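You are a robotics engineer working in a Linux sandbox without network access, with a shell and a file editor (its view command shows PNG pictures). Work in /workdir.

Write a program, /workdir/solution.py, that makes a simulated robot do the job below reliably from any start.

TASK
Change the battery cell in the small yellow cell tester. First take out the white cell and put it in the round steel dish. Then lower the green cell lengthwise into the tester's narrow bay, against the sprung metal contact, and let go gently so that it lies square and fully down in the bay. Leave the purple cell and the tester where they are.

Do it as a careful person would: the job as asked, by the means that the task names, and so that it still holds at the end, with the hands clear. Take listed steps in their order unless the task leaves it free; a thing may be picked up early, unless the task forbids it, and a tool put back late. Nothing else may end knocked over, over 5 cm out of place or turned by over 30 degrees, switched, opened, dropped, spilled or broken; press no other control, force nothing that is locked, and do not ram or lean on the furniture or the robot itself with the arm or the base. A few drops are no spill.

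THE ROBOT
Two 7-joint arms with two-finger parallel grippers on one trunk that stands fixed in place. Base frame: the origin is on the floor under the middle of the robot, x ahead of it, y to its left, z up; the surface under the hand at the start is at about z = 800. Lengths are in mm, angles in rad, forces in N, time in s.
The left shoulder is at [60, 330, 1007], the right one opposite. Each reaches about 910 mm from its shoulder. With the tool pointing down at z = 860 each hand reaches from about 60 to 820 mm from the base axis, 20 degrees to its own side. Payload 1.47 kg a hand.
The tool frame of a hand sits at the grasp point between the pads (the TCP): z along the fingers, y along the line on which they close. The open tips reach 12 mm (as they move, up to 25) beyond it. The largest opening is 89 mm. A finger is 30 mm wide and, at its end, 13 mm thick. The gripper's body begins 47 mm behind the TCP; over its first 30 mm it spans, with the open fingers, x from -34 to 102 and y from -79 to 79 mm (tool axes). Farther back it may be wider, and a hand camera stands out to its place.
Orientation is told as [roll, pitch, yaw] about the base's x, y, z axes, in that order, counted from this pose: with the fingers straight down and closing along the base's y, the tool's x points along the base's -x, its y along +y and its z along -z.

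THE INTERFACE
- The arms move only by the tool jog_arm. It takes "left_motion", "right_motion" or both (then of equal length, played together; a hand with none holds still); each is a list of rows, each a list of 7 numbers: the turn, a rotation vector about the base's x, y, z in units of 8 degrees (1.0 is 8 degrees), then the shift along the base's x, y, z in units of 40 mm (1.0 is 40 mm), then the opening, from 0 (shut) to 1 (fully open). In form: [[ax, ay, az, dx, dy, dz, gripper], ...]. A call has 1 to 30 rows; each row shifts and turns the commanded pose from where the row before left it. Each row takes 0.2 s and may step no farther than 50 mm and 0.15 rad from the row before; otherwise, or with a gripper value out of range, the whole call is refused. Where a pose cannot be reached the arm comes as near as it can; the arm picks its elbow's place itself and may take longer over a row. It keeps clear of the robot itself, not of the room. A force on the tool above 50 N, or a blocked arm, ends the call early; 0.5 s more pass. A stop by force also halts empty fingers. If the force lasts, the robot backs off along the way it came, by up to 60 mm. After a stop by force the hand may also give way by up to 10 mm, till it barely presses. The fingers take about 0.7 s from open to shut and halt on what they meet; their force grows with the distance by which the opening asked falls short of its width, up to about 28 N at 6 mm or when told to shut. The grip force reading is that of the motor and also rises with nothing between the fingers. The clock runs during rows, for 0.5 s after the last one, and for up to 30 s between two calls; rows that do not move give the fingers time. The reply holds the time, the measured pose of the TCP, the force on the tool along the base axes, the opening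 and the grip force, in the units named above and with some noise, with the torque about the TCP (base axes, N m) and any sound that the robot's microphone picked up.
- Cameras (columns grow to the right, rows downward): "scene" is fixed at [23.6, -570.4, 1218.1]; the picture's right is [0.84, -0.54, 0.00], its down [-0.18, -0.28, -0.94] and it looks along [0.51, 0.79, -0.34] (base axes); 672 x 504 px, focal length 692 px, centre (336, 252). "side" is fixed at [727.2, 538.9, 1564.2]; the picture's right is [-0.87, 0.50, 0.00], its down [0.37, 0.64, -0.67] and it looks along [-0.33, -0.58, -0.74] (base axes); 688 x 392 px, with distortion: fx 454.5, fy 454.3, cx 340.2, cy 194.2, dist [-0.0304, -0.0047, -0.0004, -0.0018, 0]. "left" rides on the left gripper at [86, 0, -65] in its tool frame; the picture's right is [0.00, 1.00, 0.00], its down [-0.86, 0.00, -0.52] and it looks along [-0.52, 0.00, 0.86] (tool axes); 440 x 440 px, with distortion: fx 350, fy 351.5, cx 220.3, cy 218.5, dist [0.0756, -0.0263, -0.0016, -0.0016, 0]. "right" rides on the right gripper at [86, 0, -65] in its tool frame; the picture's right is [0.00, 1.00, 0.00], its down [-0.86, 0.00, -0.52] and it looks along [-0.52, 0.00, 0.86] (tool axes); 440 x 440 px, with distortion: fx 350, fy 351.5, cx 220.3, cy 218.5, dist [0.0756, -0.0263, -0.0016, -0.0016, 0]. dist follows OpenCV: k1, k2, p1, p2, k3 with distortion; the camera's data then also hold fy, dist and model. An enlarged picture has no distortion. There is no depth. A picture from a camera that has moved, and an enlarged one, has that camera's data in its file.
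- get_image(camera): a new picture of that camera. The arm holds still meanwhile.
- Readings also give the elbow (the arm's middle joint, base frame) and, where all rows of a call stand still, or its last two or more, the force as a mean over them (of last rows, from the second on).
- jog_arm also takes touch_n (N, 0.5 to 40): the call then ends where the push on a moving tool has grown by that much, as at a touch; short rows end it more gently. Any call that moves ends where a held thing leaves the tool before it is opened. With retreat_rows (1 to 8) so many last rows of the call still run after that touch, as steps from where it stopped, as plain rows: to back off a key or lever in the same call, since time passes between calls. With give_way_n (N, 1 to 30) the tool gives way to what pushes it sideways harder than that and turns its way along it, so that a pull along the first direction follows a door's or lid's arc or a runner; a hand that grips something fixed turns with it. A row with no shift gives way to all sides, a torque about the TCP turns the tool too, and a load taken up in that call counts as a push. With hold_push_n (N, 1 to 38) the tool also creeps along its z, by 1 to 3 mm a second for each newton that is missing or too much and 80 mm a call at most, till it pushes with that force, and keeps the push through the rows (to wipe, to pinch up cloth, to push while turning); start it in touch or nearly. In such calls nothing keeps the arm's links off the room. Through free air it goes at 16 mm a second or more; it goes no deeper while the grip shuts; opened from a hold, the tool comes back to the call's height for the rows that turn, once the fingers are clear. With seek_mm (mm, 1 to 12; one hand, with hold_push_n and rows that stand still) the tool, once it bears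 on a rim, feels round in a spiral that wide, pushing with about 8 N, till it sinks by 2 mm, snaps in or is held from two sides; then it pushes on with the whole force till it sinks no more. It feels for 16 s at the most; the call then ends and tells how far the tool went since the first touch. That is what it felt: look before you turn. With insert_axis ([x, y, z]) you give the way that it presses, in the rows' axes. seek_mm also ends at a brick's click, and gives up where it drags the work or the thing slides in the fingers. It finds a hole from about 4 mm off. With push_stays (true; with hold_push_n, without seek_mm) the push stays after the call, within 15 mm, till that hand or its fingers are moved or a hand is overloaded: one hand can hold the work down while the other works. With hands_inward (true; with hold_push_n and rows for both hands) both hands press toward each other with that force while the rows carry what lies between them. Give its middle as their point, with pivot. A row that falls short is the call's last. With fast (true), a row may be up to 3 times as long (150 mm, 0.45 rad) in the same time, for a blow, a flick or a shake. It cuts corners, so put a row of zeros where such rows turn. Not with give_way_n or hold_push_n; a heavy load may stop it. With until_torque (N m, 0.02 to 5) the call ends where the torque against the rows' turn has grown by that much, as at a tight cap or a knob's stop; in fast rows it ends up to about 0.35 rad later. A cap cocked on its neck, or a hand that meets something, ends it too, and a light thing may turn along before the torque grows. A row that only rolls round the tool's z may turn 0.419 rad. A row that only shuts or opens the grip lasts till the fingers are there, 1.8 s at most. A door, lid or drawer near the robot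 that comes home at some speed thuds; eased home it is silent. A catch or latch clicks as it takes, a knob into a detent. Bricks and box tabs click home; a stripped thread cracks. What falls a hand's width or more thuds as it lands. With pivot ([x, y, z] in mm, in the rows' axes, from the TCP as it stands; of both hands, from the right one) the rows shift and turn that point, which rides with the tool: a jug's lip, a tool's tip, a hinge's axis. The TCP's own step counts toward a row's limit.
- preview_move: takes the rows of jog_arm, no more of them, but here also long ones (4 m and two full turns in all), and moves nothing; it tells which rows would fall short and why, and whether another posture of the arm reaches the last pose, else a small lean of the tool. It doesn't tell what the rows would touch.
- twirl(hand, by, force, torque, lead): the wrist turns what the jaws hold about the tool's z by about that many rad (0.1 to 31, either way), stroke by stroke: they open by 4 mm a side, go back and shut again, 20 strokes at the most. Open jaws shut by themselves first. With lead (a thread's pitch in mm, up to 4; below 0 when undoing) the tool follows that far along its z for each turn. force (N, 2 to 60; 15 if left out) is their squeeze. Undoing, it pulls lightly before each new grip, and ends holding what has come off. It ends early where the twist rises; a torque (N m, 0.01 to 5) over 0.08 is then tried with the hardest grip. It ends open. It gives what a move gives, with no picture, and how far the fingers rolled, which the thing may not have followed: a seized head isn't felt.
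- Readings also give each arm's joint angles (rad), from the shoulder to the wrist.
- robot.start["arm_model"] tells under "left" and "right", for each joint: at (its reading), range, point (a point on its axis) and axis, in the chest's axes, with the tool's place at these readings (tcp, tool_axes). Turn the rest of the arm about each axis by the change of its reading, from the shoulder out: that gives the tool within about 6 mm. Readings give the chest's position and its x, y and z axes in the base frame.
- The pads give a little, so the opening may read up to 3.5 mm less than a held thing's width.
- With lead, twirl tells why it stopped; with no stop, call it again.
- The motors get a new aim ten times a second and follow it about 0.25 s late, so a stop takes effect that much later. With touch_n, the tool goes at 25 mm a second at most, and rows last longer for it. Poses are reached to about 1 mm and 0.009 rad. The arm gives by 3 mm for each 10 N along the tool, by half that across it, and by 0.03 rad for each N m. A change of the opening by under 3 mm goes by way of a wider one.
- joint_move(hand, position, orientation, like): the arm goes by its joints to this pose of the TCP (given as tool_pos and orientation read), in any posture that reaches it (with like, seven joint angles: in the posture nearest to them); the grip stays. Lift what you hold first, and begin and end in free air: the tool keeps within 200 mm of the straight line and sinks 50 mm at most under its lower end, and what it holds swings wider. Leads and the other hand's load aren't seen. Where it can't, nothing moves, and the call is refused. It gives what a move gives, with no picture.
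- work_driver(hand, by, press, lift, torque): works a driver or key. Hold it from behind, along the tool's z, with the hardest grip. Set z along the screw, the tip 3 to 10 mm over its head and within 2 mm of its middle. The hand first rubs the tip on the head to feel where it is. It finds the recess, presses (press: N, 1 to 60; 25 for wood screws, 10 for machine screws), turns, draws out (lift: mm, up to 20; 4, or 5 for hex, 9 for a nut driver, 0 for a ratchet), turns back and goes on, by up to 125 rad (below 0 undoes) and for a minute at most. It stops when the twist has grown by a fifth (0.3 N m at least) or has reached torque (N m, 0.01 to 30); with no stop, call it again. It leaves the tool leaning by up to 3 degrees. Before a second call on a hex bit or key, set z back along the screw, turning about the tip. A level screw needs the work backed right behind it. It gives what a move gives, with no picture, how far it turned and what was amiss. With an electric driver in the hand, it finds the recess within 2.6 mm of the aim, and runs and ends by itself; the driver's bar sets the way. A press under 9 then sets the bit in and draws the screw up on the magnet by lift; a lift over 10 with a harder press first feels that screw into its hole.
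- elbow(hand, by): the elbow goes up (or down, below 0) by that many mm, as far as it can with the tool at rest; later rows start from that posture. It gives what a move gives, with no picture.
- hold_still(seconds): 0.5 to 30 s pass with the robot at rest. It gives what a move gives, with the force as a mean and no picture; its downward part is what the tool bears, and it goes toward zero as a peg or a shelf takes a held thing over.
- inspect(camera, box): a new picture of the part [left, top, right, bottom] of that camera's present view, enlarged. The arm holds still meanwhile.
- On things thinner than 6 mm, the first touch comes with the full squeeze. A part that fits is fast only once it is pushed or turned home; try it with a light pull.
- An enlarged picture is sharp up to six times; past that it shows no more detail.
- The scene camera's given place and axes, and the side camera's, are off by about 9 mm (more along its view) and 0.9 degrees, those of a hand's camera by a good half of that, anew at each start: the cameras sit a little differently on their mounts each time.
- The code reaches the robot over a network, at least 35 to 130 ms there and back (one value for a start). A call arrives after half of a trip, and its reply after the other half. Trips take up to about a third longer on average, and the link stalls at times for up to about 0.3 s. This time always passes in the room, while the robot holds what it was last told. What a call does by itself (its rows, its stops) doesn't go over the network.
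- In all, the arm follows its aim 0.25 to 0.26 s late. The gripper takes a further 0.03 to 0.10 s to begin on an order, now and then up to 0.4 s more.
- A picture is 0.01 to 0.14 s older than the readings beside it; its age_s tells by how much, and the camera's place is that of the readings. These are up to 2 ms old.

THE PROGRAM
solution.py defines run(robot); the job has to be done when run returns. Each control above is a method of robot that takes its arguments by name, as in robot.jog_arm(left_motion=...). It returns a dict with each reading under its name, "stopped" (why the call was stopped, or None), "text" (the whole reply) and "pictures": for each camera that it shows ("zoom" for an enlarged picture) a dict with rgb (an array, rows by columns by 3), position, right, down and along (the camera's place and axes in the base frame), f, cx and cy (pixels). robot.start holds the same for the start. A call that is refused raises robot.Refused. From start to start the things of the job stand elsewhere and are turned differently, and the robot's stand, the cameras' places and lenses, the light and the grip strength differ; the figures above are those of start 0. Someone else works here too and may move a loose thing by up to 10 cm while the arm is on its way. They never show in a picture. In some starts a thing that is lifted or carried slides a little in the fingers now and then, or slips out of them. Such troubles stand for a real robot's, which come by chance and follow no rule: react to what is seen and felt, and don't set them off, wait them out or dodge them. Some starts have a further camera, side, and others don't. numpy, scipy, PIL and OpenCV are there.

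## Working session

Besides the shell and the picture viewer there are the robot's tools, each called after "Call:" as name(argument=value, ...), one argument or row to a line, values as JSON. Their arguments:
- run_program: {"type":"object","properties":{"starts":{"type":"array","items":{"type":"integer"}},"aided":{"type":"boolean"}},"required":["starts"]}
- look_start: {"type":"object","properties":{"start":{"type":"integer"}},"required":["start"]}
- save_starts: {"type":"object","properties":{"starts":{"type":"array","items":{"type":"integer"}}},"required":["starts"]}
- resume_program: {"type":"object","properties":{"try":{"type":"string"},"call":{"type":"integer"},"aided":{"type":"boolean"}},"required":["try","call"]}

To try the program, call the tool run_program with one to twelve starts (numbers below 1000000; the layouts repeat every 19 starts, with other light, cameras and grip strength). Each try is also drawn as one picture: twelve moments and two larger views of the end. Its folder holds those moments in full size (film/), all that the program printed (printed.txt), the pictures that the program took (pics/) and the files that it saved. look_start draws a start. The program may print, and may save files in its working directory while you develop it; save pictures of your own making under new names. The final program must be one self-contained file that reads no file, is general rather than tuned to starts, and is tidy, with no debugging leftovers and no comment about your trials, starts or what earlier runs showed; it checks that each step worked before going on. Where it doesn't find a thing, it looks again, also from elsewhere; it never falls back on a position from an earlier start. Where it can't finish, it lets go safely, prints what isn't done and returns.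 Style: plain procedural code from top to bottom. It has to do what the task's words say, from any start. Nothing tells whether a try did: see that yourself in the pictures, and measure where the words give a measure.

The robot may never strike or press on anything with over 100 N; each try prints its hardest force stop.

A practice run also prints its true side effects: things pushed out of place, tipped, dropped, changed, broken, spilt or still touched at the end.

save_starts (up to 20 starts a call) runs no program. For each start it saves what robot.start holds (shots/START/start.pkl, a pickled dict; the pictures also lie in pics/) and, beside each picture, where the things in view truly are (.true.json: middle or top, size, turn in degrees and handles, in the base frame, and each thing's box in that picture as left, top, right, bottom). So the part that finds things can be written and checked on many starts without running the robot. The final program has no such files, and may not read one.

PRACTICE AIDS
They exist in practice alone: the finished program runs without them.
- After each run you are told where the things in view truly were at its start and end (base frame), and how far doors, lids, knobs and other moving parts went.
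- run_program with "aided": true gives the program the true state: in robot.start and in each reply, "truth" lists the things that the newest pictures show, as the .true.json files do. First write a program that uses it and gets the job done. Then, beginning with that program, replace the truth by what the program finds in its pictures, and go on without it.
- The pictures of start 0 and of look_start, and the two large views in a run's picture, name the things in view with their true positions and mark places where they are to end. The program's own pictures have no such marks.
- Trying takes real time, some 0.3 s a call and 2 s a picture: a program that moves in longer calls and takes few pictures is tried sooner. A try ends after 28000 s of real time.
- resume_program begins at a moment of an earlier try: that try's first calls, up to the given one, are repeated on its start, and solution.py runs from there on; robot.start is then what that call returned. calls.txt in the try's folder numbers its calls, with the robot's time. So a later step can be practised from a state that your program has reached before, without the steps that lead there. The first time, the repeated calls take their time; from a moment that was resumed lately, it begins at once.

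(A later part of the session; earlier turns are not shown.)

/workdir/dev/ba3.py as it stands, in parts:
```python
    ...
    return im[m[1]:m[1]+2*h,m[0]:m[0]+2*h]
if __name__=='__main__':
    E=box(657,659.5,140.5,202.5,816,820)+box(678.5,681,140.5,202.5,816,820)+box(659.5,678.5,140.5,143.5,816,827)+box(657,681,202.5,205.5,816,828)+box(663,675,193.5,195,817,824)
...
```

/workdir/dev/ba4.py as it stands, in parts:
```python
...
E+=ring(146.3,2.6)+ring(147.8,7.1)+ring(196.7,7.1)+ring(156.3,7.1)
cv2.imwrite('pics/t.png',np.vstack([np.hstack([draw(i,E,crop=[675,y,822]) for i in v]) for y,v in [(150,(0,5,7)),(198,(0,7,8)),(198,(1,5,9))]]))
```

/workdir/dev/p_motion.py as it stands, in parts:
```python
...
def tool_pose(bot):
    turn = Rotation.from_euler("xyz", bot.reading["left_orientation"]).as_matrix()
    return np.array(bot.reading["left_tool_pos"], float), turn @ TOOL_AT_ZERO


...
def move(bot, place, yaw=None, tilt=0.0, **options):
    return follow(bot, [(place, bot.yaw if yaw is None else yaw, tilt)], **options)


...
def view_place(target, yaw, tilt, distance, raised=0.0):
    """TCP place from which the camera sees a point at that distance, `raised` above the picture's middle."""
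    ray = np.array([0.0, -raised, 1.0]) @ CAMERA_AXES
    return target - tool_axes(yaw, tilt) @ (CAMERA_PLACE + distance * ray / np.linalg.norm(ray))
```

Call:
run_program(
  starts=[6,7,8,9,10,11],
  aided=true,
)

```text
start 6: the program ran to its end; ended at 110 s after 86 calls; force stops 0; side effects: none; picture: runs/010_start6/film.png
truly, at the start (base frame, mm): white battery cell middle [739.0, 221.0, 823.0], turned -90.0 degrees; dish top [528.0, -62.0, 814.0], turned -26.0 degrees; green battery cell middle [629.0, 185.0, 807.0], turned -170.0 degrees; tester bay top [719.0, 221.0, 816.0], turned -90.0 degrees; steel parts dish middle [528.0, -62.0, 821.0], turned -26.0 degrees; kitchen scale tare button middle [564.0, 435.0, 819.0], slid to -0.0 (shut 0.0, open 2.0); lab beaker middle [760.0, -45.0, 847.0], turned -90.0 degrees; purple battery cell middle [709.0, 100.0, 807.0], turned -90.0 degrees; grey resin ball cup middle [670.0, 320.0, 806.0], turned -90.0 degrees; kitchen scale middle [650.0, 490.0, 809.0], turned -90.0 degrees; cell tester key middle [688.0, 192.0, 818.0], slid to -0.0 (shut 0.0, open 2.0); sprung contact middle [719.0, 245.0, 824.0], slid to -0.0 (shut 0.0, open 5.0); cell tester middle [710.0, 220.0, 814.0], turned -90.0 degrees
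truly, at the end (base frame, mm): white battery cell middle [547.0, -76.0, 821.0], turned -90.0 degrees; dish top [528.0, -62.0, 814.0], turned -26.0 degrees; green battery cell middle [722.0, 224.0, 823.0], turned -90.0 degrees; tester bay top [723.0, 226.0, 816.0], turned -90.0 degrees; sprung contact middle [722.0, 252.0, 824.0], slid to 2.4 (shut 0.0, open 5.0); cell tester key middle [692.0, 196.0, 818.0], slid to -0.0 (shut 0.0, open 2.0); cell tester middle [714.0, 224.0, 814.0], turned -90.0 degrees; grey resin ball cup middle [670.0, 320.0, 806.0], turned -90.0 degrees; white resin ball cup middle [750.0, 330.0, 806.0], turned -90.0 degrees; purple battery cell middle [709.0, 100.0, 807.0], turned -90.0 degrees; curing time dial middle [822.0, 365.0, 826.0], turned to 0.0 degrees (shut 0.0, open 180.0); ultrasonic bath start key middle [868.0, 90.0, 867.0], slid to -0.0 (shut 0.0, open 2.0); curing box start key middle [828.0, 420.0, 825.0], slid to -0.0 (shut 0.0, open 2.0); ultrasonic bath middle [930.0, 130.0, 860.0], turned -90.0 degrees; kitchen scale tare button middle [564.0, 435.0, 819.0], slid to -0.0 (shut 0.0, open 2.0); lab beaker middle [760.0, -45.0, 847.0], turned -90.0 degrees
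truly, parts that move: kitchen scale tare button slides from 0 (shut) to 2 (open) mm: -0 at the start, -0 to -0 on the way, -0 at the end; cell tester key slides from 0 (shut) to 2 (open) mm: -0 at the start, -0 to -0 on the way, -0 at the end; sprung contact slides from 0 (shut) to 5 (open) mm: -0 at the start, -0 to 2.5 on the way, 2.4 at the end; ultrasonic bath start key slides from 0 (shut) to 2 (open) mm: -0 at the start, -0 to -0 on the way, -0 at the end; curing time dial turns from 0 (shut) to 180 (open) degrees: 0 at the start, 0 to 0 on the way, 0 at the end; curing box start key slides from 0 (shut) to 2 (open) mm: -0 at the start, -0 to -0 on the way, -0 at the end
white_carried rel [-29.8, -18.6, 142.9] w 0.2 t 38.9 stopped in row 22 (left hand): the held thing left the tool; the commanded pose is now the measured one
LOST [547. -76. 821.]
green_carried rel [0.3, -0.1, 20.2] w 14.0 t 60.2 
green_tilted rel [1.0, 0.2, 20.6] w 14.0 t 62.3 
True True False z 845.0 green_set rel [0.4, 0.2, 21.0] w 13.4 t 69.3 stopped in row 6 (left hand): the force on the tool changed by as much as was asked; the commanded pose now lies on the row's line, as far along as th
True True False z 845.0 green_set rel [-0.0, -0.5, 22.0] w 14.0 t 102.0 stopped in row 7 (left hand): the force on the tool changed by as much as was asked; the commanded pose now lies on the row's line, as far along as th
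END [ 19. -14.   7.] [-1. -2.  7.] -90.0 [723. 226. 816.]

start 7: the program ran to its end; ended at 91 s after 74 calls; force stops 0; side effects: none; picture: runs/010_start7/film.png
truly, at the start (base frame, mm): white battery cell middle [689.0, 171.0, 823.0], turned -90.0 degrees; dish top [499.0, -102.0, 814.0], turned -44.0 degrees; green battery cell middle [569.0, 109.0, 807.0], turned -31.0 degrees; tester bay top [669.0, 171.0, 816.0], turned -90.0 degrees; steel parts dish middle [499.0, -102.0, 821.0], turned -44.0 degrees; kitchen scale tare button middle [514.0, 385.0, 819.0], slid to -0.0 (shut 0.0, open 2.0); grey resin ball cup middle [620.0, 270.0, 806.0], turned -90.0 degrees; cell tester key middle [638.0, 142.0, 818.0], slid to -0.0 (shut 0.0, open 2.0); sprung contact middle [669.0, 195.0, 824.0], slid to -0.0 (shut 0.0, open 5.0); cell tester middle [660.0, 170.0, 814.0], turned -90.0 degrees; kitchen scale middle [600.0, 440.0, 809.0], turned -90.0 degrees; lab beaker middle [710.0, -95.0, 847.0], turned -90.0 degrees; white resin ball cup middle [700.0, 280.0, 806.0], turned -90.0 degrees; purple battery cell middle [659.0, 50.0, 807.0], turned -90.0 degrees
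truly, at the end (base frame, mm): white battery cell middle [500.0, -101.0, 821.0], turned -90.0 degrees; dish top [499.0, -102.0, 814.0], turned -44.0 degrees; green battery cell middle [668.0, 170.0, 823.0], turned -90.0 degrees; tester bay top [668.0, 172.0, 816.0], turned -90.0 degrees; sprung contact middle [668.0, 198.0, 824.0], slid to 2.3 (shut 0.0, open 5.0); cell tester key middle [637.0, 142.0, 818.0], slid to -0.0 (shut 0.0, open 2.0); cell tester middle [659.0, 170.0, 814.0], turned -90.0 degrees; grey resin ball cup middle [620.0, 270.0, 806.0], turned -90.0 degrees; purple battery cell middle [659.0, 50.0, 807.0], turned -90.0 degrees; white resin ball cup middle [700.0, 280.0, 806.0], turned -90.0 degrees; curing time dial middle [772.0, 315.0, 826.0], turned to 0.0 degrees (shut 0.0, open 180.0); ultrasonic bath start key middle [818.0, 40.0, 867.0], slid to -0.0 (shut 0.0, open 2.0); curing box start key middle [778.0, 370.0, 825.0], slid to -0.0 (shut 0.0, open 2.0); ultrasonic bath middle [880.0, 80.0, 860.0], turned -90.0 degrees; kitchen scale tare button middle [514.0, 385.0, 819.0], slid to -0.0 (shut 0.0, open 2.0); lab beaker middle [710.0, -95.0, 847.0], turned -90.0 degrees
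truly, parts that move: kitchen scale tare button slides from 0 (shut) to 2 (open) mm: -0 at the start, -0 to -0 on the way, -0 at the end; cell tester key slides from 0 (shut) to 2 (open) mm: -0 at the start, -0 to -0 on the way, -0 at the end; sprung contact slides from 0 (shut) to 5 (open) mm: -0 at the start, -0 to 2.5 on the way, 2.3 at the end; ultrasonic bath start key slides from 0 (shut) to 2 (open) mm: -0 at the start, -0 to -0 on the way, -0 at the end; curing time dial turns from 0 (shut) to 180 (open) degrees: 0 at the start, 0 to 0 on the way, 0 at the end; curing box start key slides from 0 (shut) to 2 (open) mm: -0 at the start, -0 to -0 on the way, -0 at the end; curing box lid turns from 0 (shut) to 100 (open) degrees: -0 at the start, -0 to -0 on the way, -0 at the end
white_lifted rel [-5.3, -2.7, 62.1] w 0.3 t 29.3 
True True False z 845.9 green_set rel [-0.2, 0.4, 22.9] w 13.9 t 82.4 stopped in row 5 (left hand): the force on the tool changed by as much as was asked; the commanded pose now lies on the row's line, as far along as th
END [1. 1. 7.] [ 0. -2.  7.] -90.0 [668. 172. 816.]

start 8: the program ran to its end; ended at 77 s after 61 calls; force stops 0; side effects: none; picture: runs/010_start8/film.png
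truly, at the start (base frame, mm): white battery cell middle [689.0, 171.0, 823.0], turned -90.0 degrees; dish top [379.0, 20.0, 814.0], turned -21.0 degrees; green battery cell middle [555.0, 79.0, 807.0], turned 8.0 degrees; tester bay top [669.0, 171.0, 816.0], turned -90.0 degrees; steel parts dish middle [379.0, 20.0, 821.0], turned -21.0 degrees; kitchen scale tare button middle [514.0, 385.0, 819.0], slid to -0.0 (shut 0.0, open 2.0); purple battery cell middle [659.0, 50.0, 807.0], turned -90.0 degrees; lab beaker middle [710.0, -95.0, 847.0], turned -90.0 degrees; cell tester key middle [638.0, 142.0, 818.0], slid to -0.0 (shut 0.0, open 2.0); grey resin ball cup middle [620.0, 270.0, 806.0], turned -90.0 degrees; cell tester middle [660.0, 170.0, 814.0], turned -90.0 degrees
truly, at the end (base frame, mm): white battery cell middle [378.0, 21.0, 821.0], turned -90.0 degrees; dish top [379.0, 20.0, 814.0], turned -21.0 degrees; green battery cell middle [669.0, 170.0, 823.0], turned -90.0 degrees; tester bay top [669.0, 172.0, 816.0], turned -90.0 degrees; sprung contact middle [669.0, 198.0, 824.0], slid to 2.3 (shut 0.0, open 5.0); cell tester key middle [638.0, 142.0, 818.0], slid to -0.0 (shut 0.0, open 2.0); cell tester middle [660.0, 170.0, 814.0], turned -90.0 degrees; grey resin ball cup middle [620.0, 270.0, 806.0], turned -90.0 degrees; purple battery cell middle [659.0, 50.0, 807.0], turned -90.0 degrees; white resin ball cup middle [700.0, 280.0, 806.0], turned -90.0 degrees; curing time dial middle [772.0, 315.0, 826.0], turned to 0.0 degrees (shut 0.0, open 180.0); ultrasonic bath start key middle [818.0, 40.0, 867.0], slid to -0.0 (shut 0.0, open 2.0); curing box start key middle [778.0, 370.0, 825.0], slid to -0.0 (shut 0.0, open 2.0); ultrasonic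 bath middle [880.0, 80.0, 860.0], turned -90.0 degrees; kitchen scale tare button middle [514.0, 385.0, 819.0], slid to -0.0 (shut 0.0, open 2.0); lab beaker middle [710.0, -95.0, 847.0], turned -90.0 degrees
truly, parts that move: kitchen scale tare button slides from 0 (shut) to 2 (open) mm: -0 at the start, -0 to -0 on the way, -0 at the end; cell tester key slides from 0 (shut) to 2 (open) mm: -0 at the start, -0 to -0 on the way, -0 at the end; sprung contact slides from 0 (shut) to 5 (open) mm: -0 at the start, -0 to 2.5 on the way, 2.3 at the end; ultrasonic bath start key slides from 0 (shut) to 2 (open) mm: -0 at the start, -0 to -0 on the way, -0 at the end; curing time dial turns from 0 (shut) to 180 (open) degrees: 0 at the start, 0 to 0 on the way, 0 at the end; curing box start key slides from 0 (shut) to 2 (open) mm: -0 at the start, -0 to -0 on the way, -0 at the end; curing box lid turns from 0 (shut) to 100 (open) degrees: -0 at the start, -0 to -0 on the way, -0 at the end
True True False z 845.6 green_set rel [-0.2, 0.2, 22.6] w 14.0 t 68.9 stopped in row 4 (left hand): the force on the tool changed by as much as was asked; the commanded pose now lies on the row's line, as far along as th
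END [-1.  1.  7.] [ 0. -2.  7.] -90.0 [669. 172. 816.]

start 9: the program ran to its end; ended at 105 s after 78 calls; force stops 0; side effects: none; picture: runs/010_start9/film.png
truly, at the start (base frame, mm): white battery cell middle [689.0, 121.0, 823.0], turned -90.0 degrees; dish top [439.0, -63.0, 814.0], turned -162.0 degrees; green battery cell middle [581.0, 37.0, 807.0], turned 152.0 degrees; tester bay top [669.0, 121.0, 816.0], turned -90.0 degrees; kitchen scale tare button middle [514.0, 335.0, 819.0], slid to -0.0 (shut 0.0, open 2.0); kitchen scale middle [600.0, 390.0, 809.0], turned -90.0 degrees; steel parts dish middle [439.0, -63.0, 821.0], turned -162.0 degrees; grey resin ball cup middle [620.0, 220.0, 806.0], turned -90.0 degrees; sprung contact middle [669.0, 145.0, 824.0], slid to -0.0 (shut 0.0, open 5.0); white resin ball cup middle [700.0, 230.0, 806.0], turned -90.0 degrees; cell tester key middle [638.0, 92.0, 818.0], slid to -0.0 (shut 0.0, open 2.0); cell tester middle [660.0, 120.0, 814.0], turned -90.0 degrees; curing time dial middle [772.0, 265.0, 826.0], turned to 0.0 degrees (shut 0.0, open 180.0); curing box start key middle [778.0, 320.0, 825.0], slid to -0.0 (shut 0.0, open 2.0); curing box lid middle [863.0, 320.0, 975.0], turned to -0.0 degrees (shut 0.0, open 100.0); gamepad back shell middle [525.0, 637.0, 821.0], turned -90.0 degrees
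truly, at the end (base frame, mm): white battery cell middle [438.0, -63.0, 821.0], turned -90.0 degrees; dish top [439.0, -63.0, 814.0], turned -162.0 degrees; green battery cell middle [670.0, 120.0, 823.0], turned -90.0 degrees; tester bay top [669.0, 122.0, 816.0], turned -90.0 degrees; sprung contact middle [669.0, 148.0, 824.0], slid to 2.3 (shut 0.0, open 5.0); cell tester key middle [638.0, 93.0, 818.0], slid to -0.0 (shut 0.0, open 2.0); cell tester middle [660.0, 121.0, 814.0], turned -90.0 degrees; grey resin ball cup middle [620.0, 220.0, 806.0], turned -90.0 degrees; purple battery cell middle [659.0, 0.0, 807.0], turned -90.0 degrees; white resin ball cup middle [700.0, 230.0, 806.0], turned -90.0 degrees; curing time dial middle [772.0, 265.0, 826.0], turned to 0.0 degrees (shut 0.0, open 180.0); curing box start key middle [778.0, 320.0, 825.0], slid to -0.0 (shut 0.0, open 2.0); ultrasonic bath middle [880.0, 30.0, 860.0], turned -90.0 degrees; kitchen scale tare button middle [514.0, 335.0, 819.0], slid to -0.0 (shut 0.0, open 2.0); lab beaker middle [710.0, -145.0, 847.0], turned -90.0 degrees; kitchen scale middle [600.0, 390.0, 809.0], turned -90.0 degrees
truly, parts that move: kitchen scale tare button slides from 0 (shut) to 2 (open) mm: -0 at the start, -0 to -0 on the way, -0 at the end; sprung contact slides from 0 (shut) to 5 (open) mm: -0 at the start, -0 to 2.5 on the way, 2.3 at the end; cell tester key slides from 0 (shut) to 2 (open) mm: -0 at the start, -0 to -0 on the way, -0 at the end; curing time dial turns from 0 (shut) to 180 (open) degrees: 0 at the start, 0 to 0 on the way, 0 at the end; curing box start key slides from 0 (shut) to 2 (open) mm: -0 at the start, -0 to -0 on the way, -0 at the end; curing box lid turns from 0 (shut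) to 100 (open) degrees: -0 at the start, -0 to -0 on the way, -0 at the end; ultrasonic bath start key slides from 0 (shut) to 2 (open) mm: -0 at the start, -0 to -0 on the way, -0 at the end
green_lifted rel [1.0, 1.7, 77.7] w 0.1 t 65.5 stopped in row 8 (left hand): the held thing left the tool; the commanded pose is now the measured one
green_carried rel [-0.2, -0.4, 24.9] w 13.3 t 87.3 
green_tilted rel [-0.3, -0.3, 25.3] w 13.0 t 89.3 
True True False z 848.3 green_set rel [-0.8, -0.2, 25.3] w 13.0 t 96.3 stopped in row 4 (left hand): the force on the tool changed by as much as was asked; the commanded pose now lies on the row's line, as far along as th
END [-1.  0.  7.] [ 1. -2.  7.] -90.0 [669. 122. 816.]

start 10: the program ran to its end; ended at 15 s after 10 calls; force stops 0; side effects: none; picture: runs/010_start10/film.png
truly, at the start (base frame, mm): white battery cell middle [739.0, 172.0, 823.0], turned -90.0 degrees; dish top [560.0, -14.0, 814.0], turned -173.0 degrees; green battery cell middle [605.0, 137.0, 807.0], turned 170.0 degrees; tester bay top [719.0, 172.0, 816.0], turned -90.0 degrees; steel parts dish middle [560.0, -14.0, 821.0], turned -173.0 degrees; kitchen scale tare button middle [564.0, 385.0, 819.0], slid to -0.0 (shut 0.0, open 2.0); purple battery cell middle [709.0, 50.0, 807.0], turned -90.0 degrees; lab beaker middle [760.0, -95.0, 847.0], turned -90.0 degrees; grey resin ball cup middle [670.0, 270.0, 806.0], turned -90.0 degrees; cell tester key middle [688.0, 142.0, 818.0], slid to -0.0 (shut 0.0, open 2.0); sprung contact middle [719.0, 195.0, 824.0], slid to -0.0 (shut 0.0, open 5.0); cell tester middle [710.0, 170.0, 814.0], turned -90.0 degrees; kitchen scale middle [650.0, 440.0, 809.0], turned -90.0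 degrees; white resin ball cup middle [750.0, 280.0, 806.0], turned -90.0 degrees
truly, at the end (base frame, mm): white battery cell middle [739.0, 172.0, 823.0], turned -90.0 degrees; dish top [560.0, -14.0, 814.0], turned -173.0 degrees; green battery cell middle [605.0, 137.0, 807.0], turned 170.0 degrees; tester bay top [719.0, 172.0, 816.0], turned -90.0 degrees; sprung contact middle [719.0, 195.0, 824.0], slid to -0.0 (shut 0.0, open 5.0); cell tester middle [710.0, 170.0, 814.0], turned -90.0 degrees; cell tester key middle [688.0, 142.0, 818.0], slid to -0.0 (shut 0.0, open 2.0); grey resin ball cup middle [670.0, 270.0, 806.0], turned -90.0 degrees; white resin ball cup middle [750.0, 280.0, 806.0], turned -90.0 degrees; purple battery cell middle [709.0, 50.0, 807.0], turned -90.0 degrees; curing time dial middle [822.0, 315.0, 826.0], turned to 0.0 degrees (shut 0.0, open 180.0); ultrasonic bath start key middle [868.0, 40.0, 867.0], slid to -0.0 (shut 0.0, open 2.0); ultrasonic bath middle [930.0, 80.0, 860.0], turned -90.0 degrees; curing box start key middle [828.0, 370.0, 825.0], slid to -0.0 (shut 0.0, open 2.0); steel parts dish middle [560.0, -14.0, 821.0], turned -173.0 degrees; lab beaker middle [760.0, -95.0, 847.0], turned -90.0 degrees
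truly, parts that move: kitchen scale tare button slides from 0 (shut) to 2 (open) mm: -0 at the start, -0 to -0 on the way, -0 at the end; cell tester key slides from 0 (shut) to 2 (open) mm: -0 at the start, -0 to -0 on the way, -0 at the end; sprung contact slides from 0 (shut) to 5 (open) mm: -0 at the start, -0 to -0 on the way, -0 at the end; ultrasonic bath start key slides from 0 (shut) to 2 (open) mm: -0 at the start, -0 to -0 on the way, -0 at the end; curing time dial turns from 0 (shut) to 180 (open) degrees: 0 at the start, 0 to 0 on the way, 0 at the end; curing box start key slides from 0 (shut) to 2 (open) mm: -0 at the start, -0 to -0 on the way, -0 at the end
short (90, 25, 170) None

start 11: the program ran to its end; ended at 78 s after 62 calls; force stops 0; side effects: none; picture: runs/010_start11/film.png
truly, at the start (base frame, mm): white battery cell middle [689.0, 121.0, 823.0], turned -90.0 degrees; dish top [314.0, -83.0, 814.0], turned 145.0 degrees; green battery cell middle [477.0, 71.0, 807.0], turned -166.0 degrees; tester bay top [669.0, 121.0, 816.0], turned -90.0 degrees; kitchen scale tare button middle [514.0, 335.0, 819.0], slid to -0.0 (shut 0.0, open 2.0); grey resin ball cup middle [620.0, 220.0, 806.0], turned -90.0 degrees; steel parts dish middle [314.0, -83.0, 821.0], turned 145.0 degrees; cell tester key middle [638.0, 92.0, 818.0], slid to -0.0 (shut 0.0, open 2.0); sprung contact middle [669.0, 145.0, 824.0], slid to -0.0 (shut 0.0, open 5.0); cell tester middle [660.0, 120.0, 814.0], turned -90.0 degrees; kitchen scale middle [600.0, 390.0, 809.0], turned -90.0 degrees; white resin ball cup middle [700.0, 230.0, 806.0], turned -90.0 degrees; purple battery cell middle [659.0, 0.0, 807.0], turned -90.0 degrees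; curing time dial middle [772.0, 265.0, 826.0], turned to 0.0 degrees (shut 0.0, open 180.0); curing box start key middle [778.0, 320.0, 825.0], slid to -0.0 (shut 0.0, open 2.0)
truly, at the end (base frame, mm): white battery cell middle [315.0, -82.0, 821.0], turned -90.0 degrees; dish top [314.0, -83.0, 814.0], turned 145.0 degrees; green battery cell middle [669.0, 120.0, 823.0], turned -90.0 degrees; tester bay top [669.0, 121.0, 816.0], turned -90.0 degrees; sprung contact middle [669.0, 147.0, 824.0], slid to 2.4 (shut 0.0, open 5.0); cell tester key middle [638.0, 92.0, 818.0], slid to -0.0 (shut 0.0, open 2.0); cell tester middle [660.0, 120.0, 814.0], turned -90.0 degrees; grey resin ball cup middle [620.0, 220.0, 806.0], turned -90.0 degrees; purple battery cell middle [659.0, 0.0, 807.0], turned -90.0 degrees; white resin ball cup middle [700.0, 230.0, 806.0], turned -90.0 degrees; curing time dial middle [772.0, 265.0, 826.0], turned to 0.0 degrees (shut 0.0, open 180.0); ultrasonic bath start key middle [818.0, -10.0, 867.0], slid to -0.0 (shut 0.0, open 2.0); curing box start key middle [778.0, 320.0, 825.0], slid to -0.0 (shut 0.0, open 2.0); ultrasonic bath middle [880.0, 30.0, 860.0], turned -90.0 degrees; kitchen scale tare button middle [514.0, 335.0, 819.0], slid to -0.0 (shut 0.0, open 2.0); lab beaker middle [710.0, -145.0, 847.0], turned -90.0 degrees
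truly, parts that move: kitchen scale tare button slides from 0 (shut) to 2 (open) mm: -0 at the start, -0 to -0 on the way, -0 at the end; cell tester key slides from 0 (shut) to 2 (open) mm: -0 at the start, -0 to -0 on the way, -0 at the end; sprung contact slides from 0 (shut) to 5 (open) mm: -0 at the start, -0 to 2.5 on the way, 2.4 at the end; curing time dial turns from 0 (shut) to 180 (open) degrees: 0 at the start, 0 to 0 on the way, 0 at the end; curing box start key slides from 0 (shut) to 2 (open) mm: -0 at the start, -0 to -0 on the way, -0 at the end; ultrasonic bath start key slides from 0 (shut) to 2 (open) mm: -0 at the start, -0 to -0 on the way, -0 at the end; curing box lid turns from 0 (shut) to 100 (open) degrees: -0 at the start, -0 to -0 on the way, -0 at the end
True True False z 845.5 green_set rel [-0.2, -0.4, 22.5] w 13.9 t 69.7 stopped in row 5 (left hand): the force on the tool changed by as much as was asked; the commanded pose now lies on the row's line, as far along as th
END [1. 1. 7.] [ 0. -1.  7.] -90.0 [669. 121. 816.]
```

```bash
cd /workdir && cat > dev/show.py <<'EOF'
import sys,pickle,cv2,numpy as np
def tile(ims,cols,size):
    out=[]
    for t,im in ims:
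        im=cv2.resize(np.ascontiguousarray(im[...,::-1]),(size,size),interpolation=cv2.INTER_AREA if im.shape[0]>size else cv2.INTER_CUBIC)
        cv2.putText(im,t,(3,13),0,.45,(0,0,255),1,cv2.LINE_AA); out.append(im)
    while len(out)%cols: out.append(np.zeros_like(out[0]))
    return np.vstack([np.hstack(out[i:i+cols]) for i in range(0,len(out),cols)])
if __name__=='__main__':
    L=pickle.load(open(f'runs/{sys.argv[1]}/log.pkl','rb'))
    a,b,cols,size=map(int,sys.argv[2:6])
    cv2.imwrite('pics/t.png',tile([(f'{i} '+e['tag'],e['pic']['rgb']) for i,e in list(enumerate(L))[a:b]],cols,size))
EOF
python3 dev/show.py 010_start6 0 40 7 250
python3 - <<'EOF'
import pickle,numpy as np
L=pickle.load(open('/workdir/runs/010_start6/log.pkl','rb'))
for i,e in enumerate(L):
    g=e['truth'].get('green battery cell'); t=e['truth'].get('cell tester')
    print(i,e['tag'],e['pose'][0],g and {k:g[k] for k in g if k in('centre','yaw','size','tilt')},t and t['centre'])
print(g)
EOF
```

```text
0 survey [ 487.2   40.7 1076.3] {'centre': [629.0, 185.0, 807.0], 'size': [50.0, 14.0, 14.0], 'yaw': -170.0, 'tilt': 0} [710.0, 220.0, 814.0]
1 cal [654.3 208.8 993.4] {'centre': [629.0, 185.0, 807.0], 'size': [50.0, 14.0, 14.0], 'yaw': -170.0, 'tilt': 0} [710.0, 220.0, 814.0]
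2 cal [691.8 215.7 897.2] {'centre': [629.0, 185.0, 807.0], 'size': [50.0, 14.0, 14.0], 'yaw': -170.0, 'tilt': 0} [710.0, 220.0, 814.0]
3 cal [718.8 210.9 896.6] {'centre': [629.0, 185.0, 807.0], 'size': [50.0, 14.0, 14.0], 'yaw': -170.0, 'tilt': 0} [710.0, 220.0, 814.0]
4 cal [709.  250.9 890.7] {'centre': [629.0, 185.0, 807.0], 'size': [50.0, 14.0, 14.0], 'yaw': -170.0, 'tilt': 0} [710.0, 220.0, 814.0]
5 cal [708.4 222.7 889.5] {'centre': [629.0, 185.0, 807.0], 'size': [50.0, 14.0, 14.0], 'yaw': -170.0, 'tilt': 0} [710.0, 220.0, 814.0]
6 white_above [738. 221. 899.] {'centre': [629.0, 185.0, 807.0], 'size': [50.0, 14.0, 14.0], 'yaw': -170.0, 'tilt': 0} [710.0, 220.0, 814.0]
7 white_hover [738.6 220.9 871. ] {'centre': [629.0, 185.0, 807.0], 'size': [50.0, 14.0, 14.0], 'yaw': -170.0, 'tilt': 0} [710.0, 220.0, 814.0]
8 white_down [739.7 221.  846. ] {'centre': [629.0, 185.0, 807.0], 'size': [50.0, 14.0, 14.0], 'yaw': -170.0, 'tilt': 0} [710.0, 220.0, 814.0]
9 white_shut [739.7 221.  846. ] {'centre': [629.0, 185.0, 807.0], 'size': [50.0, 14.0, 14.0], 'yaw': -170.0, 'tilt': 0} [710.0, 220.0, 814.0]
10 white_lifted [737.5 222.  885.2] {'centre': [629.0, 185.0, 807.0], 'size': [50.0, 14.0, 14.0], 'yaw': -170.0, 'tilt': 0} [710.0, 220.0, 814.0]
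11 dish_held [ 528.4 -105.8  963.9] {'centre': [629.0, 185.0, 807.0], 'size': [50.0, 14.0, 14.0], 'yaw': -170.0, 'tilt': 0} [710.0, 220.0, 814.0]
12 white_carried [ 528.4 -105.8  963.9] {'centre': [629.0, 185.0, 807.0], 'size': [50.0, 14.0, 14.0], 'yaw': -170.0, 'tilt': 0} [710.0, 220.0, 814.0]
13 lost [ 528.4 -105.8  963.9] {'centre': [629.0, 185.0, 807.0], 'size': [50.0, 14.0, 14.0], 'yaw': -170.0, 'tilt': 0} [710.0, 220.0, 814.0]
14 green_above [629.9 187.3 882.9] {'centre': [629.0, 185.0, 807.0], 'size': [50.0, 14.0, 14.0], 'yaw': -170.0, 'tilt': 0} [710.0, 220.0, 814.0]
15 green_hover [629.6 186.3 853.9] {'centre': [629.0, 185.0, 807.0], 'size': [50.0, 14.0, 14.0], 'yaw': -170.0, 'tilt': 0} [710.0, 220.0, 814.0]
16 green_down [629.8 185.1 829.2] {'centre': [629.0, 185.0, 807.0], 'size': [50.0, 14.0, 14.0], 'yaw': -170.0, 'tilt': 0} [710.0, 220.0, 814.0]
17 green_shut [629.8 185.1 829. ] {'centre': [629.0, 185.0, 807.0], 'size': [50.0, 14.0, 14.0], 'yaw': -170.0, 'tilt': 0} [710.0, 220.0, 814.0]
18 green_lifted [629.2 185.1 886. ] {'centre': [628.0, 185.0, 864.0], 'size': [50.0, 14.0, 14.0], 'yaw': -170.0, 'tilt': 4} [710.0, 220.0, 814.0]
19 tester_held [718.  236.3 890.2] {'centre': [718.0, 236.0, 870.0], 'size': [50.0, 14.0, 14.0], 'yaw': -90.0, 'tilt': 7} [710.0, 220.0, 814.0]
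20 green_carried [718.  236.3 890.2] {'centre': [718.0, 236.0, 870.0], 'size': [50.0, 14.0, 14.0], 'yaw': -90.0, 'tilt': 7} [710.0, 220.0, 814.0]
21 green_tilted [719.1 215.5 867.9] {'centre': [719.0, 221.0, 848.0], 'size': [50.0, 14.0, 14.0], 'yaw': -90.0, 'tilt': 20} [710.0, 220.0, 814.0]
22 green_set [720.2 220.4 845. ] {'centre': [720.0, 220.0, 824.0], 'size': [50.0, 14.0, 14.0], 'yaw': -90.0, 'tilt': 7} [710.0, 220.0, 814.0]
23 check1 [718.3 225.3 888. ] {'centre': [720.0, 220.0, 824.0], 'size': [50.0, 14.0, 14.0], 'yaw': -90.0, 'tilt': 7} [710.0, 220.0, 814.0]
24 check2 [700.9 218.4 893.3] {'centre': [720.0, 220.0, 824.0], 'size': [50.0, 14.0, 14.0], 'yaw': -90.0, 'tilt': 7} [710.0, 220.0, 814.0]
25 green_above [720.5 221.3 899.6] {'centre': [720.0, 220.0, 824.0], 'size': [50.0, 14.0, 14.0], 'yaw': -90.0, 'tilt': 7} [710.0, 220.0, 814.0]
26 green_hover [720.2 221.2 871.3] {'centre': [720.0, 220.0, 824.0], 'size': [50.0, 14.0, 14.0], 'yaw': -90.0, 'tilt': 7} [710.0, 220.0, 814.0]
27 green_down [720.2 219.5 846.2] {'centre': [720.0, 220.0, 824.0], 'size': [50.0, 14.0, 14.0], 'yaw': -90.0, 'tilt': 7} [710.0, 220.0, 814.0]
28 green_shut [720.2 219.6 846.2] {'centre': [720.0, 220.0, 824.0], 'size': [50.0, 14.0, 14.0], 'yaw': -90.0, 'tilt': 7} [710.0, 220.0, 814.0]
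29 green_lifted [719.1 220.1 884.6] {'centre': [719.0, 221.0, 863.0], 'size': [50.0, 14.0, 14.0], 'yaw': -90.0, 'tilt': 7} [712.0, 223.0, 814.0]
30 tester_held [720.5 240.1 890.9] {'centre': [720.0, 241.0, 869.0], 'size': [50.0, 14.0, 14.0], 'yaw': -90.0, 'tilt': 7} [712.0, 223.0, 814.0]
31 green_carried [720.5 240.1 890.9] {'centre': [720.0, 241.0, 869.0], 'size': [50.0, 14.0, 14.0], 'yaw': -90.0, 'tilt': 7} [712.0, 223.0, 814.0]
32 green_tilted [720.  218.4 869.7] {'centre': [720.0, 226.0, 849.0], 'size': [50.0, 14.0, 14.0], 'yaw': -90.0, 'tilt': 19} [712.0, 223.0, 814.0]
33 green_set [721.5 224.  845. ] {'centre': [722.0, 224.0, 823.0], 'size': [50.0, 14.0, 14.0], 'yaw': -90.0, 'tilt': 7} [713.0, 224.0, 814.0]
34 check1 [720.8 227.7 887.3] {'centre': [722.0, 224.0, 823.0], 'size': [50.0, 14.0, 14.0], 'yaw': -90.0, 'tilt': 7} [714.0, 224.0, 814.0]
35 check2 [703.2 222.  893.9] {'centre': [722.0, 224.0, 823.0], 'size': [50.0, 14.0, 14.0], 'yaw': -90.0, 'tilt': 7} [714.0, 224.0, 814.0]
{'name': 'green battery cell', 'centre': [722.0, 224.0, 823.0], 'size': [50.0, 14.0, 14.0], 'yaw': -90.0, 'tilt': 7, 'foot_top_z': [816.0, 831.0]}
```

View /workdir/pics/t.png

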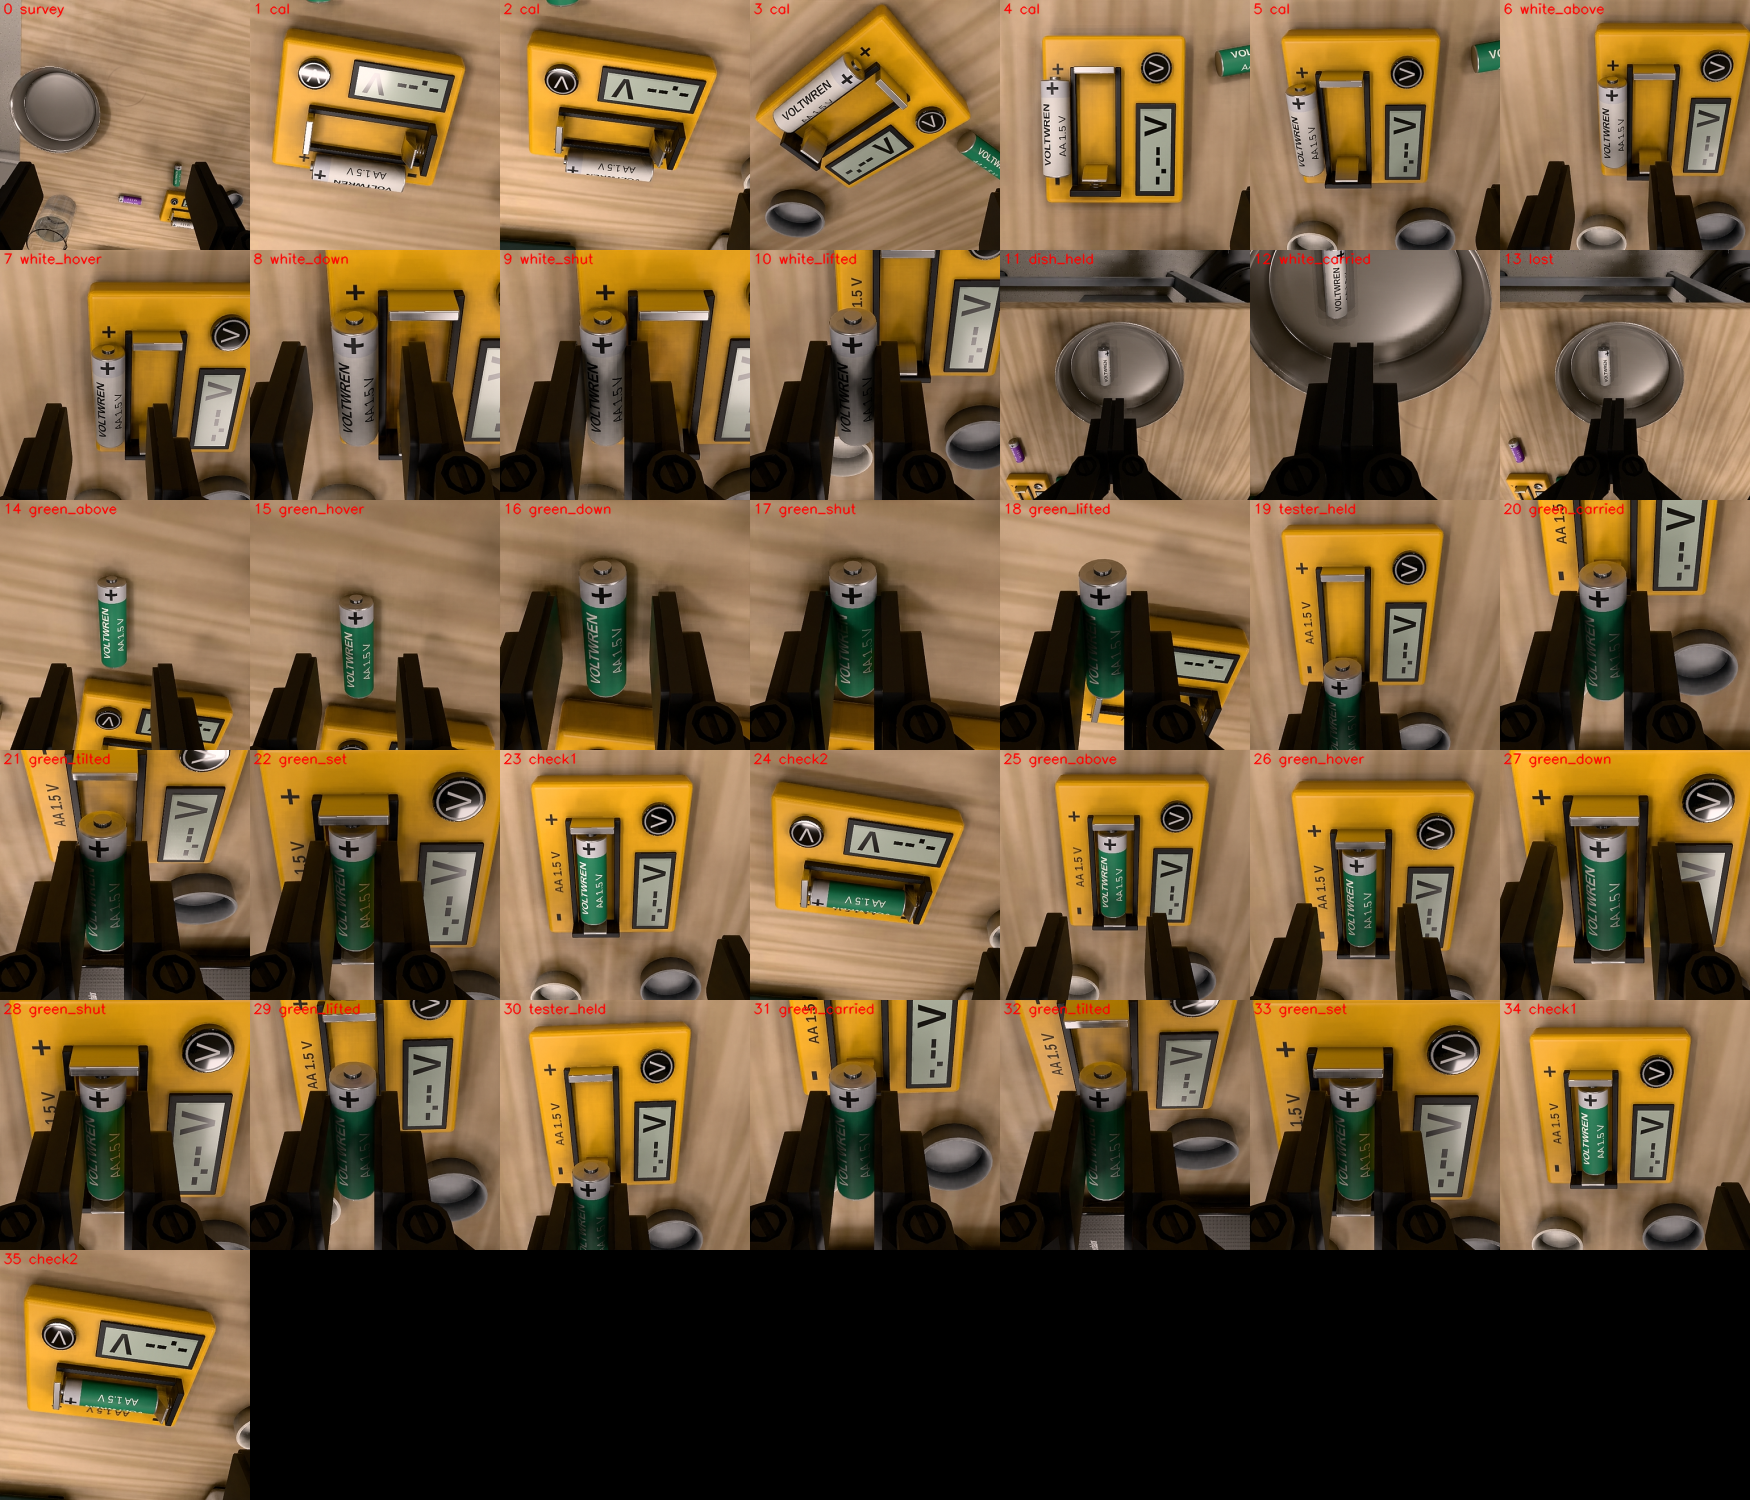

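```bash
cd /workdir && cat runs/010_start10/calls.txt; cat > dev/exp_reach.py <<'EOF'
def run(robot):
    r=robot.start
    bot=SimpleNamespace(robot=robot,reading=r,yaw=140.,tilt=-8.,opening=89.)
    bot.reading=robot.hold_still(seconds=.5)
    bot.place,bot.axes=tool_pose(bot)
    print(bot.place,bot.reading['left_orientation'],bot.reading['left_joint angles'])
    T=np.array([710,170,818.])
    p=view_place(T,90,25,170); print(move(bot,p,90,25),p,bot.reading['text'])
    print(move(bot,p,90,25),bot.reading['text'][:400])
EOF
cat dev/p_motion.py dev/exp_reach.py > solution.py
python3 - <<'EOF'
import pickle,numpy as np
for r in ['010_start7','010_start9']:
  L=pickle.load(open(f'/workdir/runs/{r}/log.pkl','rb'))
  for i,e in enumerate(L):
    g=e['truth'].get('green battery cell' if r[-1]=='9' else 'white battery cell')
    if g and (i>12 if r[-1]=='9' else 8<i<20): print(i,e['tag'],e['pose'][0],{k:g[k] for k in g if k in('centre','yaw','tilt','foot_top_z')},e['width'])
EOF
```

```text
1 3.1 s jog_arm
2 4.9 s joint_move
3 5.0 s inspect
4 7.5 s jog_arm
5 7.5 s inspect
6 9.3 s jog_arm
7 9.3 s inspect
8 14.0 s jog_arm
9 14.1 s inspect
10 15.0 s jog_arm
9 white_shut [688.5 170.5 845.7] {'centre': [689.0, 171.0, 823.0], 'yaw': -90.0, 'tilt': 1, 'foot_top_z': [816.0, 830.0]} 14.2
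10 white_lifted [688.1 170.9 885.1] {'centre': [691.0, 176.0, 823.0], 'yaw': -92.0, 'tilt': 1, 'foot_top_z': [816.0, 830.0]} 0.3
11 lost [688.1 170.9 885.1] {'centre': [691.0, 176.0, 823.0], 'yaw': -92.0, 'tilt': 1, 'foot_top_z': [816.0, 830.0]} 0.3
12 white_above [690.8 176.9 899. ] {'centre': [691.0, 176.0, 823.0], 'yaw': -92.0, 'tilt': 1, 'foot_top_z': [816.0, 830.0]} 30.0
13 white_hover [691.3 175.9 870.5] {'centre': [691.0, 176.0, 823.0], 'yaw': -92.0, 'tilt': 1, 'foot_top_z': [816.0, 830.0]} 30.0
14 white_down [691.1 175.6 845.8] {'centre': [691.0, 176.0, 823.0], 'yaw': -92.0, 'tilt': 1, 'foot_top_z': [816.0, 830.0]} 30.0
15 white_shut [691.2 175.9 846.1] {'centre': [691.0, 176.0, 823.0], 'yaw': -92.0, 'tilt': 0, 'foot_top_z': [816.0, 830.0]} 14.1
16 white_lifted [691.  176.1 884.3] {'centre': [691.0, 177.0, 862.0], 'yaw': -92.0, 'tilt': 0, 'foot_top_z': [855.0, 869.0]} 14.1
17 dish_held [ 498.9 -143.9  962.9] {'centre': [499.0, -143.0, 940.0], 'yaw': -90.0, 'tilt': 0, 'foot_top_z': [933.0, 948.0]} 14.1
18 white_carried [ 498.9 -143.9  962.9] {'centre': [499.0, -143.0, 940.0], 'yaw': -90.0, 'tilt': 0, 'foot_top_z': [933.0, 948.0]} 14.1
19 dish_low [ 499.7 -101.8  888.6] {'centre': [500.0, -101.0, 866.0], 'yaw': -90.0, 'tilt': 0, 'foot_top_z': [859.0, 873.0]} 14.1
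13 dish_low [438.2 -62.7 888.7] {'centre': [581.0, 37.0, 807.0], 'yaw': 152.0, 'tilt': 0, 'foot_top_z': [800.0, 814.0]} 13.9
14 white_set [438.7 -63.2 842.5] {'centre': [581.0, 37.0, 807.0], 'yaw': 152.0, 'tilt': 0, 'foot_top_z': [800.0, 814.0]} 13.9
15 dish_done [440.  -95.3 945.5] {'centre': [581.0, 37.0, 807.0], 'yaw': 152.0, 'tilt': 0, 'foot_top_z': [800.0, 814.0]} 30.0
16 green_above [581.3  36.6 882.4] {'centre': [581.0, 37.0, 807.0], 'yaw': 152.0, 'tilt': 0, 'foot_top_z': [800.0, 814.0]} 30.0
17 green_hover [579.6  37.6 854.5] {'centre': [581.0, 37.0, 807.0], 'yaw': 152.0, 'tilt': 0, 'foot_top_z': [800.0, 814.0]} 30.0
18 green_down [580.9  37.1 829.7] {'centre': [581.0, 37.0, 807.0], 'yaw': 152.0, 'tilt': 0, 'foot_top_z': [800.0, 814.0]} 30.0
19 green_shut [581.   37.  829.9] {'centre': [581.0, 37.0, 807.0], 'yaw': 152.0, 'tilt': 1, 'foot_top_z': [800.0, 814.0]} 13.8
20 green_lifted [580.3  37.1 884.7] {'centre': [580.0, 39.0, 807.0], 'yaw': 150.0, 'tilt': 10, 'foot_top_z': [799.0, 815.0]} 0.1
21 lost [580.3  37.1 884.7] {'centre': [580.0, 39.0, 807.0], 'yaw': 150.0, 'tilt': 10, 'foot_top_z': [799.0, 815.0]} 0.1
22 green_above [580.5  37.9 881.9] {'centre': [580.0, 39.0, 807.0], 'yaw': 150.0, 'tilt': 10, 'foot_top_z': [799.0, 815.0]} 29.9
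23 green_hover [579.2  38.8 854.1] {'centre': [580.0, 39.0, 807.0], 'yaw': 150.0, 'tilt': 10, 'foot_top_z': [799.0, 815.0]} 29.9
24 green_down [580.   39.7 829.8] {'centre': [580.0, 39.0, 807.0], 'yaw': 150.0, 'tilt': 10, 'foot_top_z': [799.0, 815.0]} 29.9
25 green_shut [580.   39.7 829.7] {'centre': [580.0, 39.0, 807.0], 'yaw': 150.0, 'tilt': 10, 'foot_top_z': [799.0, 815.0]} 14.3
26 green_lifted [580.5  38.3 885. ] {'centre': [581.0, 38.0, 862.0], 'yaw': 150.0, 'tilt': 10, 'foot_top_z': [854.0, 870.0]} 14.3
27 tester_held [669.6 137.8 891.9] {'centre': [670.0, 138.0, 867.0], 'yaw': -90.0, 'tilt': 3, 'foot_top_z': [859.0, 875.0]} 13.3
28 green_carried [669.6 137.8 891.9] {'centre': [670.0, 138.0, 867.0], 'yaw': -90.0, 'tilt': 3, 'foot_top_z': [859.0, 875.0]} 13.3
29 green_tilted [669.7 114.9 873. ] {'centre': [670.0, 123.0, 849.0], 'yaw': -90.0, 'tilt': 17, 'foot_top_z': [835.0, 863.0]} 13.0
30 green_set [669.7 120.1 848.3] {'centre': [670.0, 121.0, 823.0], 'yaw': -90.0, 'tilt': 1, 'foot_top_z': [816.0, 831.0]} 13.0
31 check1 [669.3 125.2 887.3] {'centre': [670.0, 120.0, 823.0], 'yaw': -90.0, 'tilt': 1, 'foot_top_z': [816.0, 831.0]} 88.8
32 check2 [650.7 118.7 893.7] {'centre': [670.0, 120.0, 823.0], 'yaw': -90.0, 'tilt': 1, 'foot_top_z': [816.0, 831.0]} 88.8
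```

Call:
resume_program(
  try="010_start10",
  call=9,
  aided=true,
)

```text
start 10: the program ran to its end; ended at 17 s after 3 calls; force stops 0; side effects: none; picture: runs/011_start10/film.png
truly, at the start (base frame, mm): white battery cell middle [739.0, 172.0, 823.0], turned -90.0 degrees; dish top [560.0, -14.0, 814.0], turned -173.0 degrees; green battery cell middle [605.0, 137.0, 807.0], turned 170.0 degrees; tester bay top [719.0, 172.0, 816.0], turned -90.0 degrees; steel parts dish middle [560.0, -14.0, 821.0], turned -173.0 degrees; kitchen scale tare button middle [564.0, 385.0, 819.0], slid to -0.0 (shut 0.0, open 2.0); purple battery cell middle [709.0, 50.0, 807.0], turned -90.0 degrees; lab beaker middle [760.0, -95.0, 847.0], turned -90.0 degrees; grey resin ball cup middle [670.0, 270.0, 806.0], turned -90.0 degrees; cell tester key middle [688.0, 142.0, 818.0], slid to -0.0 (shut 0.0, open 2.0); sprung contact middle [719.0, 195.0, 824.0], slid to -0.0 (shut 0.0, open 5.0); cell tester middle [710.0, 170.0, 814.0], turned -90.0 degrees; kitchen scale middle [650.0, 440.0, 809.0], turned -90.0 degrees; white resin ball cup middle [750.0, 280.0, 806.0], turned -90.0 degrees
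truly, at the end (base frame, mm): white battery cell middle [739.0, 172.0, 823.0], turned -90.0 degrees; dish top [560.0, -14.0, 814.0], turned -173.0 degrees; green battery cell middle [605.0, 137.0, 807.0], turned 170.0 degrees; tester bay top [719.0, 172.0, 816.0], turned -90.0 degrees; sprung contact middle [719.0, 195.0, 824.0], slid to -0.0 (shut 0.0, open 5.0); cell tester middle [710.0, 170.0, 814.0], turned -90.0 degrees; cell tester key middle [688.0, 142.0, 818.0], slid to -0.0 (shut 0.0, open 2.0); grey resin ball cup middle [670.0, 270.0, 806.0], turned -90.0 degrees; white resin ball cup middle [750.0, 280.0, 806.0], turned -90.0 degrees; purple battery cell middle [709.0, 50.0, 807.0], turned -90.0 degrees; curing time dial middle [822.0, 315.0, 826.0], turned to 0.0 degrees (shut 0.0, open 180.0); ultrasonic bath start key middle [868.0, 40.0, 867.0], slid to -0.0 (shut 0.0, open 2.0); ultrasonic bath middle [930.0, 80.0, 860.0], turned -90.0 degrees; curing box start key middle [828.0, 370.0, 825.0], slid to -0.0 (shut 0.0, open 2.0); steel parts dish middle [560.0, -14.0, 821.0], turned -173.0 degrees; lab beaker middle [760.0, -95.0, 847.0], turned -90.0 degrees
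truly, parts that move: kitchen scale tare button slides from 0 (shut) to 2 (open) mm: -0 at the start, -0 to -0 on the way, -0 at the end; cell tester key slides from 0 (shut) to 2 (open) mm: -0 at the start, -0 to -0 on the way, -0 at the end; sprung contact slides from 0 (shut) to 5 (open) mm: -0 at the start, -0 to -0 on the way, -0 at the end; ultrasonic bath start key slides from 0 (shut) to 2 (open) mm: -0 at the start, -0 to -0 on the way, -0 at the end; curing time dial turns from 0 (shut) to 180 (open) degrees: 0 at the start, 0 to 0 on the way, 0 at the end; curing box start key slides from 0 (shut) to 2 (open) mm: -0 at the start, -0 to -0 on the way, -0 at the end
[717.3 163.3 897.5] [-0.003, -0.134, 2.444] [0.332, 1.194, -0.333, 0.37, 0.243, 1.714, -0.49]
False [710.         202.55837243 891.10807567] time_s: 16.1
left_tool_pos: [719.0, 168.3, 897.4]
left_orientation: [0.009, -0.058, 2.306]
left_ft_force: [-0.1, -0.4, -0.9]
left_moment: [0.03, -0.06, 0.01]
left_gripper_width: 88.9
left_grasp_force: 0.1
left_joint angles: [0.218, 1.414, -0.436, -0.066, 0.415, 1.84, -0.595]
left_elbow: [356.2, 287.9, 1006.9]
left hand out of reach, approached as far as the arm can: row 2 (row 2: joint 4 at its end (1 is at the shoulder); short by 5.0 mm and 0.105 rad)
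right_tool_pos: [328.5, -377.3, 1100.7]
right_orientation: [0.0, 0.0, 0.0]
right_ft_force: [-0.7, -0.6, -0.4]
right_moment: [0.0, -0.01, 0.01]
right_gripper_width: 89.0
right_grasp_force: 0.1
right_joint angles: [0.525, -0.789, -0.421, 2.234, -0.295, 1.648, -2.946]
right_elbow: [-81.3, -435.3, 1245.1]
left joints allow a turn about the tool's z of: [2.443, -3.491]
chest position: [-0.0, 0.0, 1007.2]
chest axes: [[1.0, 0.0, 0.0], [0.0, 1.0, 0.0], [0.0, 0.0, 1.0]]
False time_s: 16.9
left_tool_pos: [721.1, 168.4, 897.1]
left_orientation: [0.009, -0.057, 2.292]
left_ft_force: [-0.1, -0.2, 0.1]
left_moment: [-0.02, 0.01, -0.02]
left_gripper_width: 88.9
left_grasp_force: 0.1
left_joint angles: [0.223, 1.403, -0.438, -0.042, 0.414, 1.827, -0.614]
left_elbow: [352.4, 285.7, 1009.3]
left hand out of reach, approached as far as the arm can: row 1 (row 1: joint 4 at its e
```

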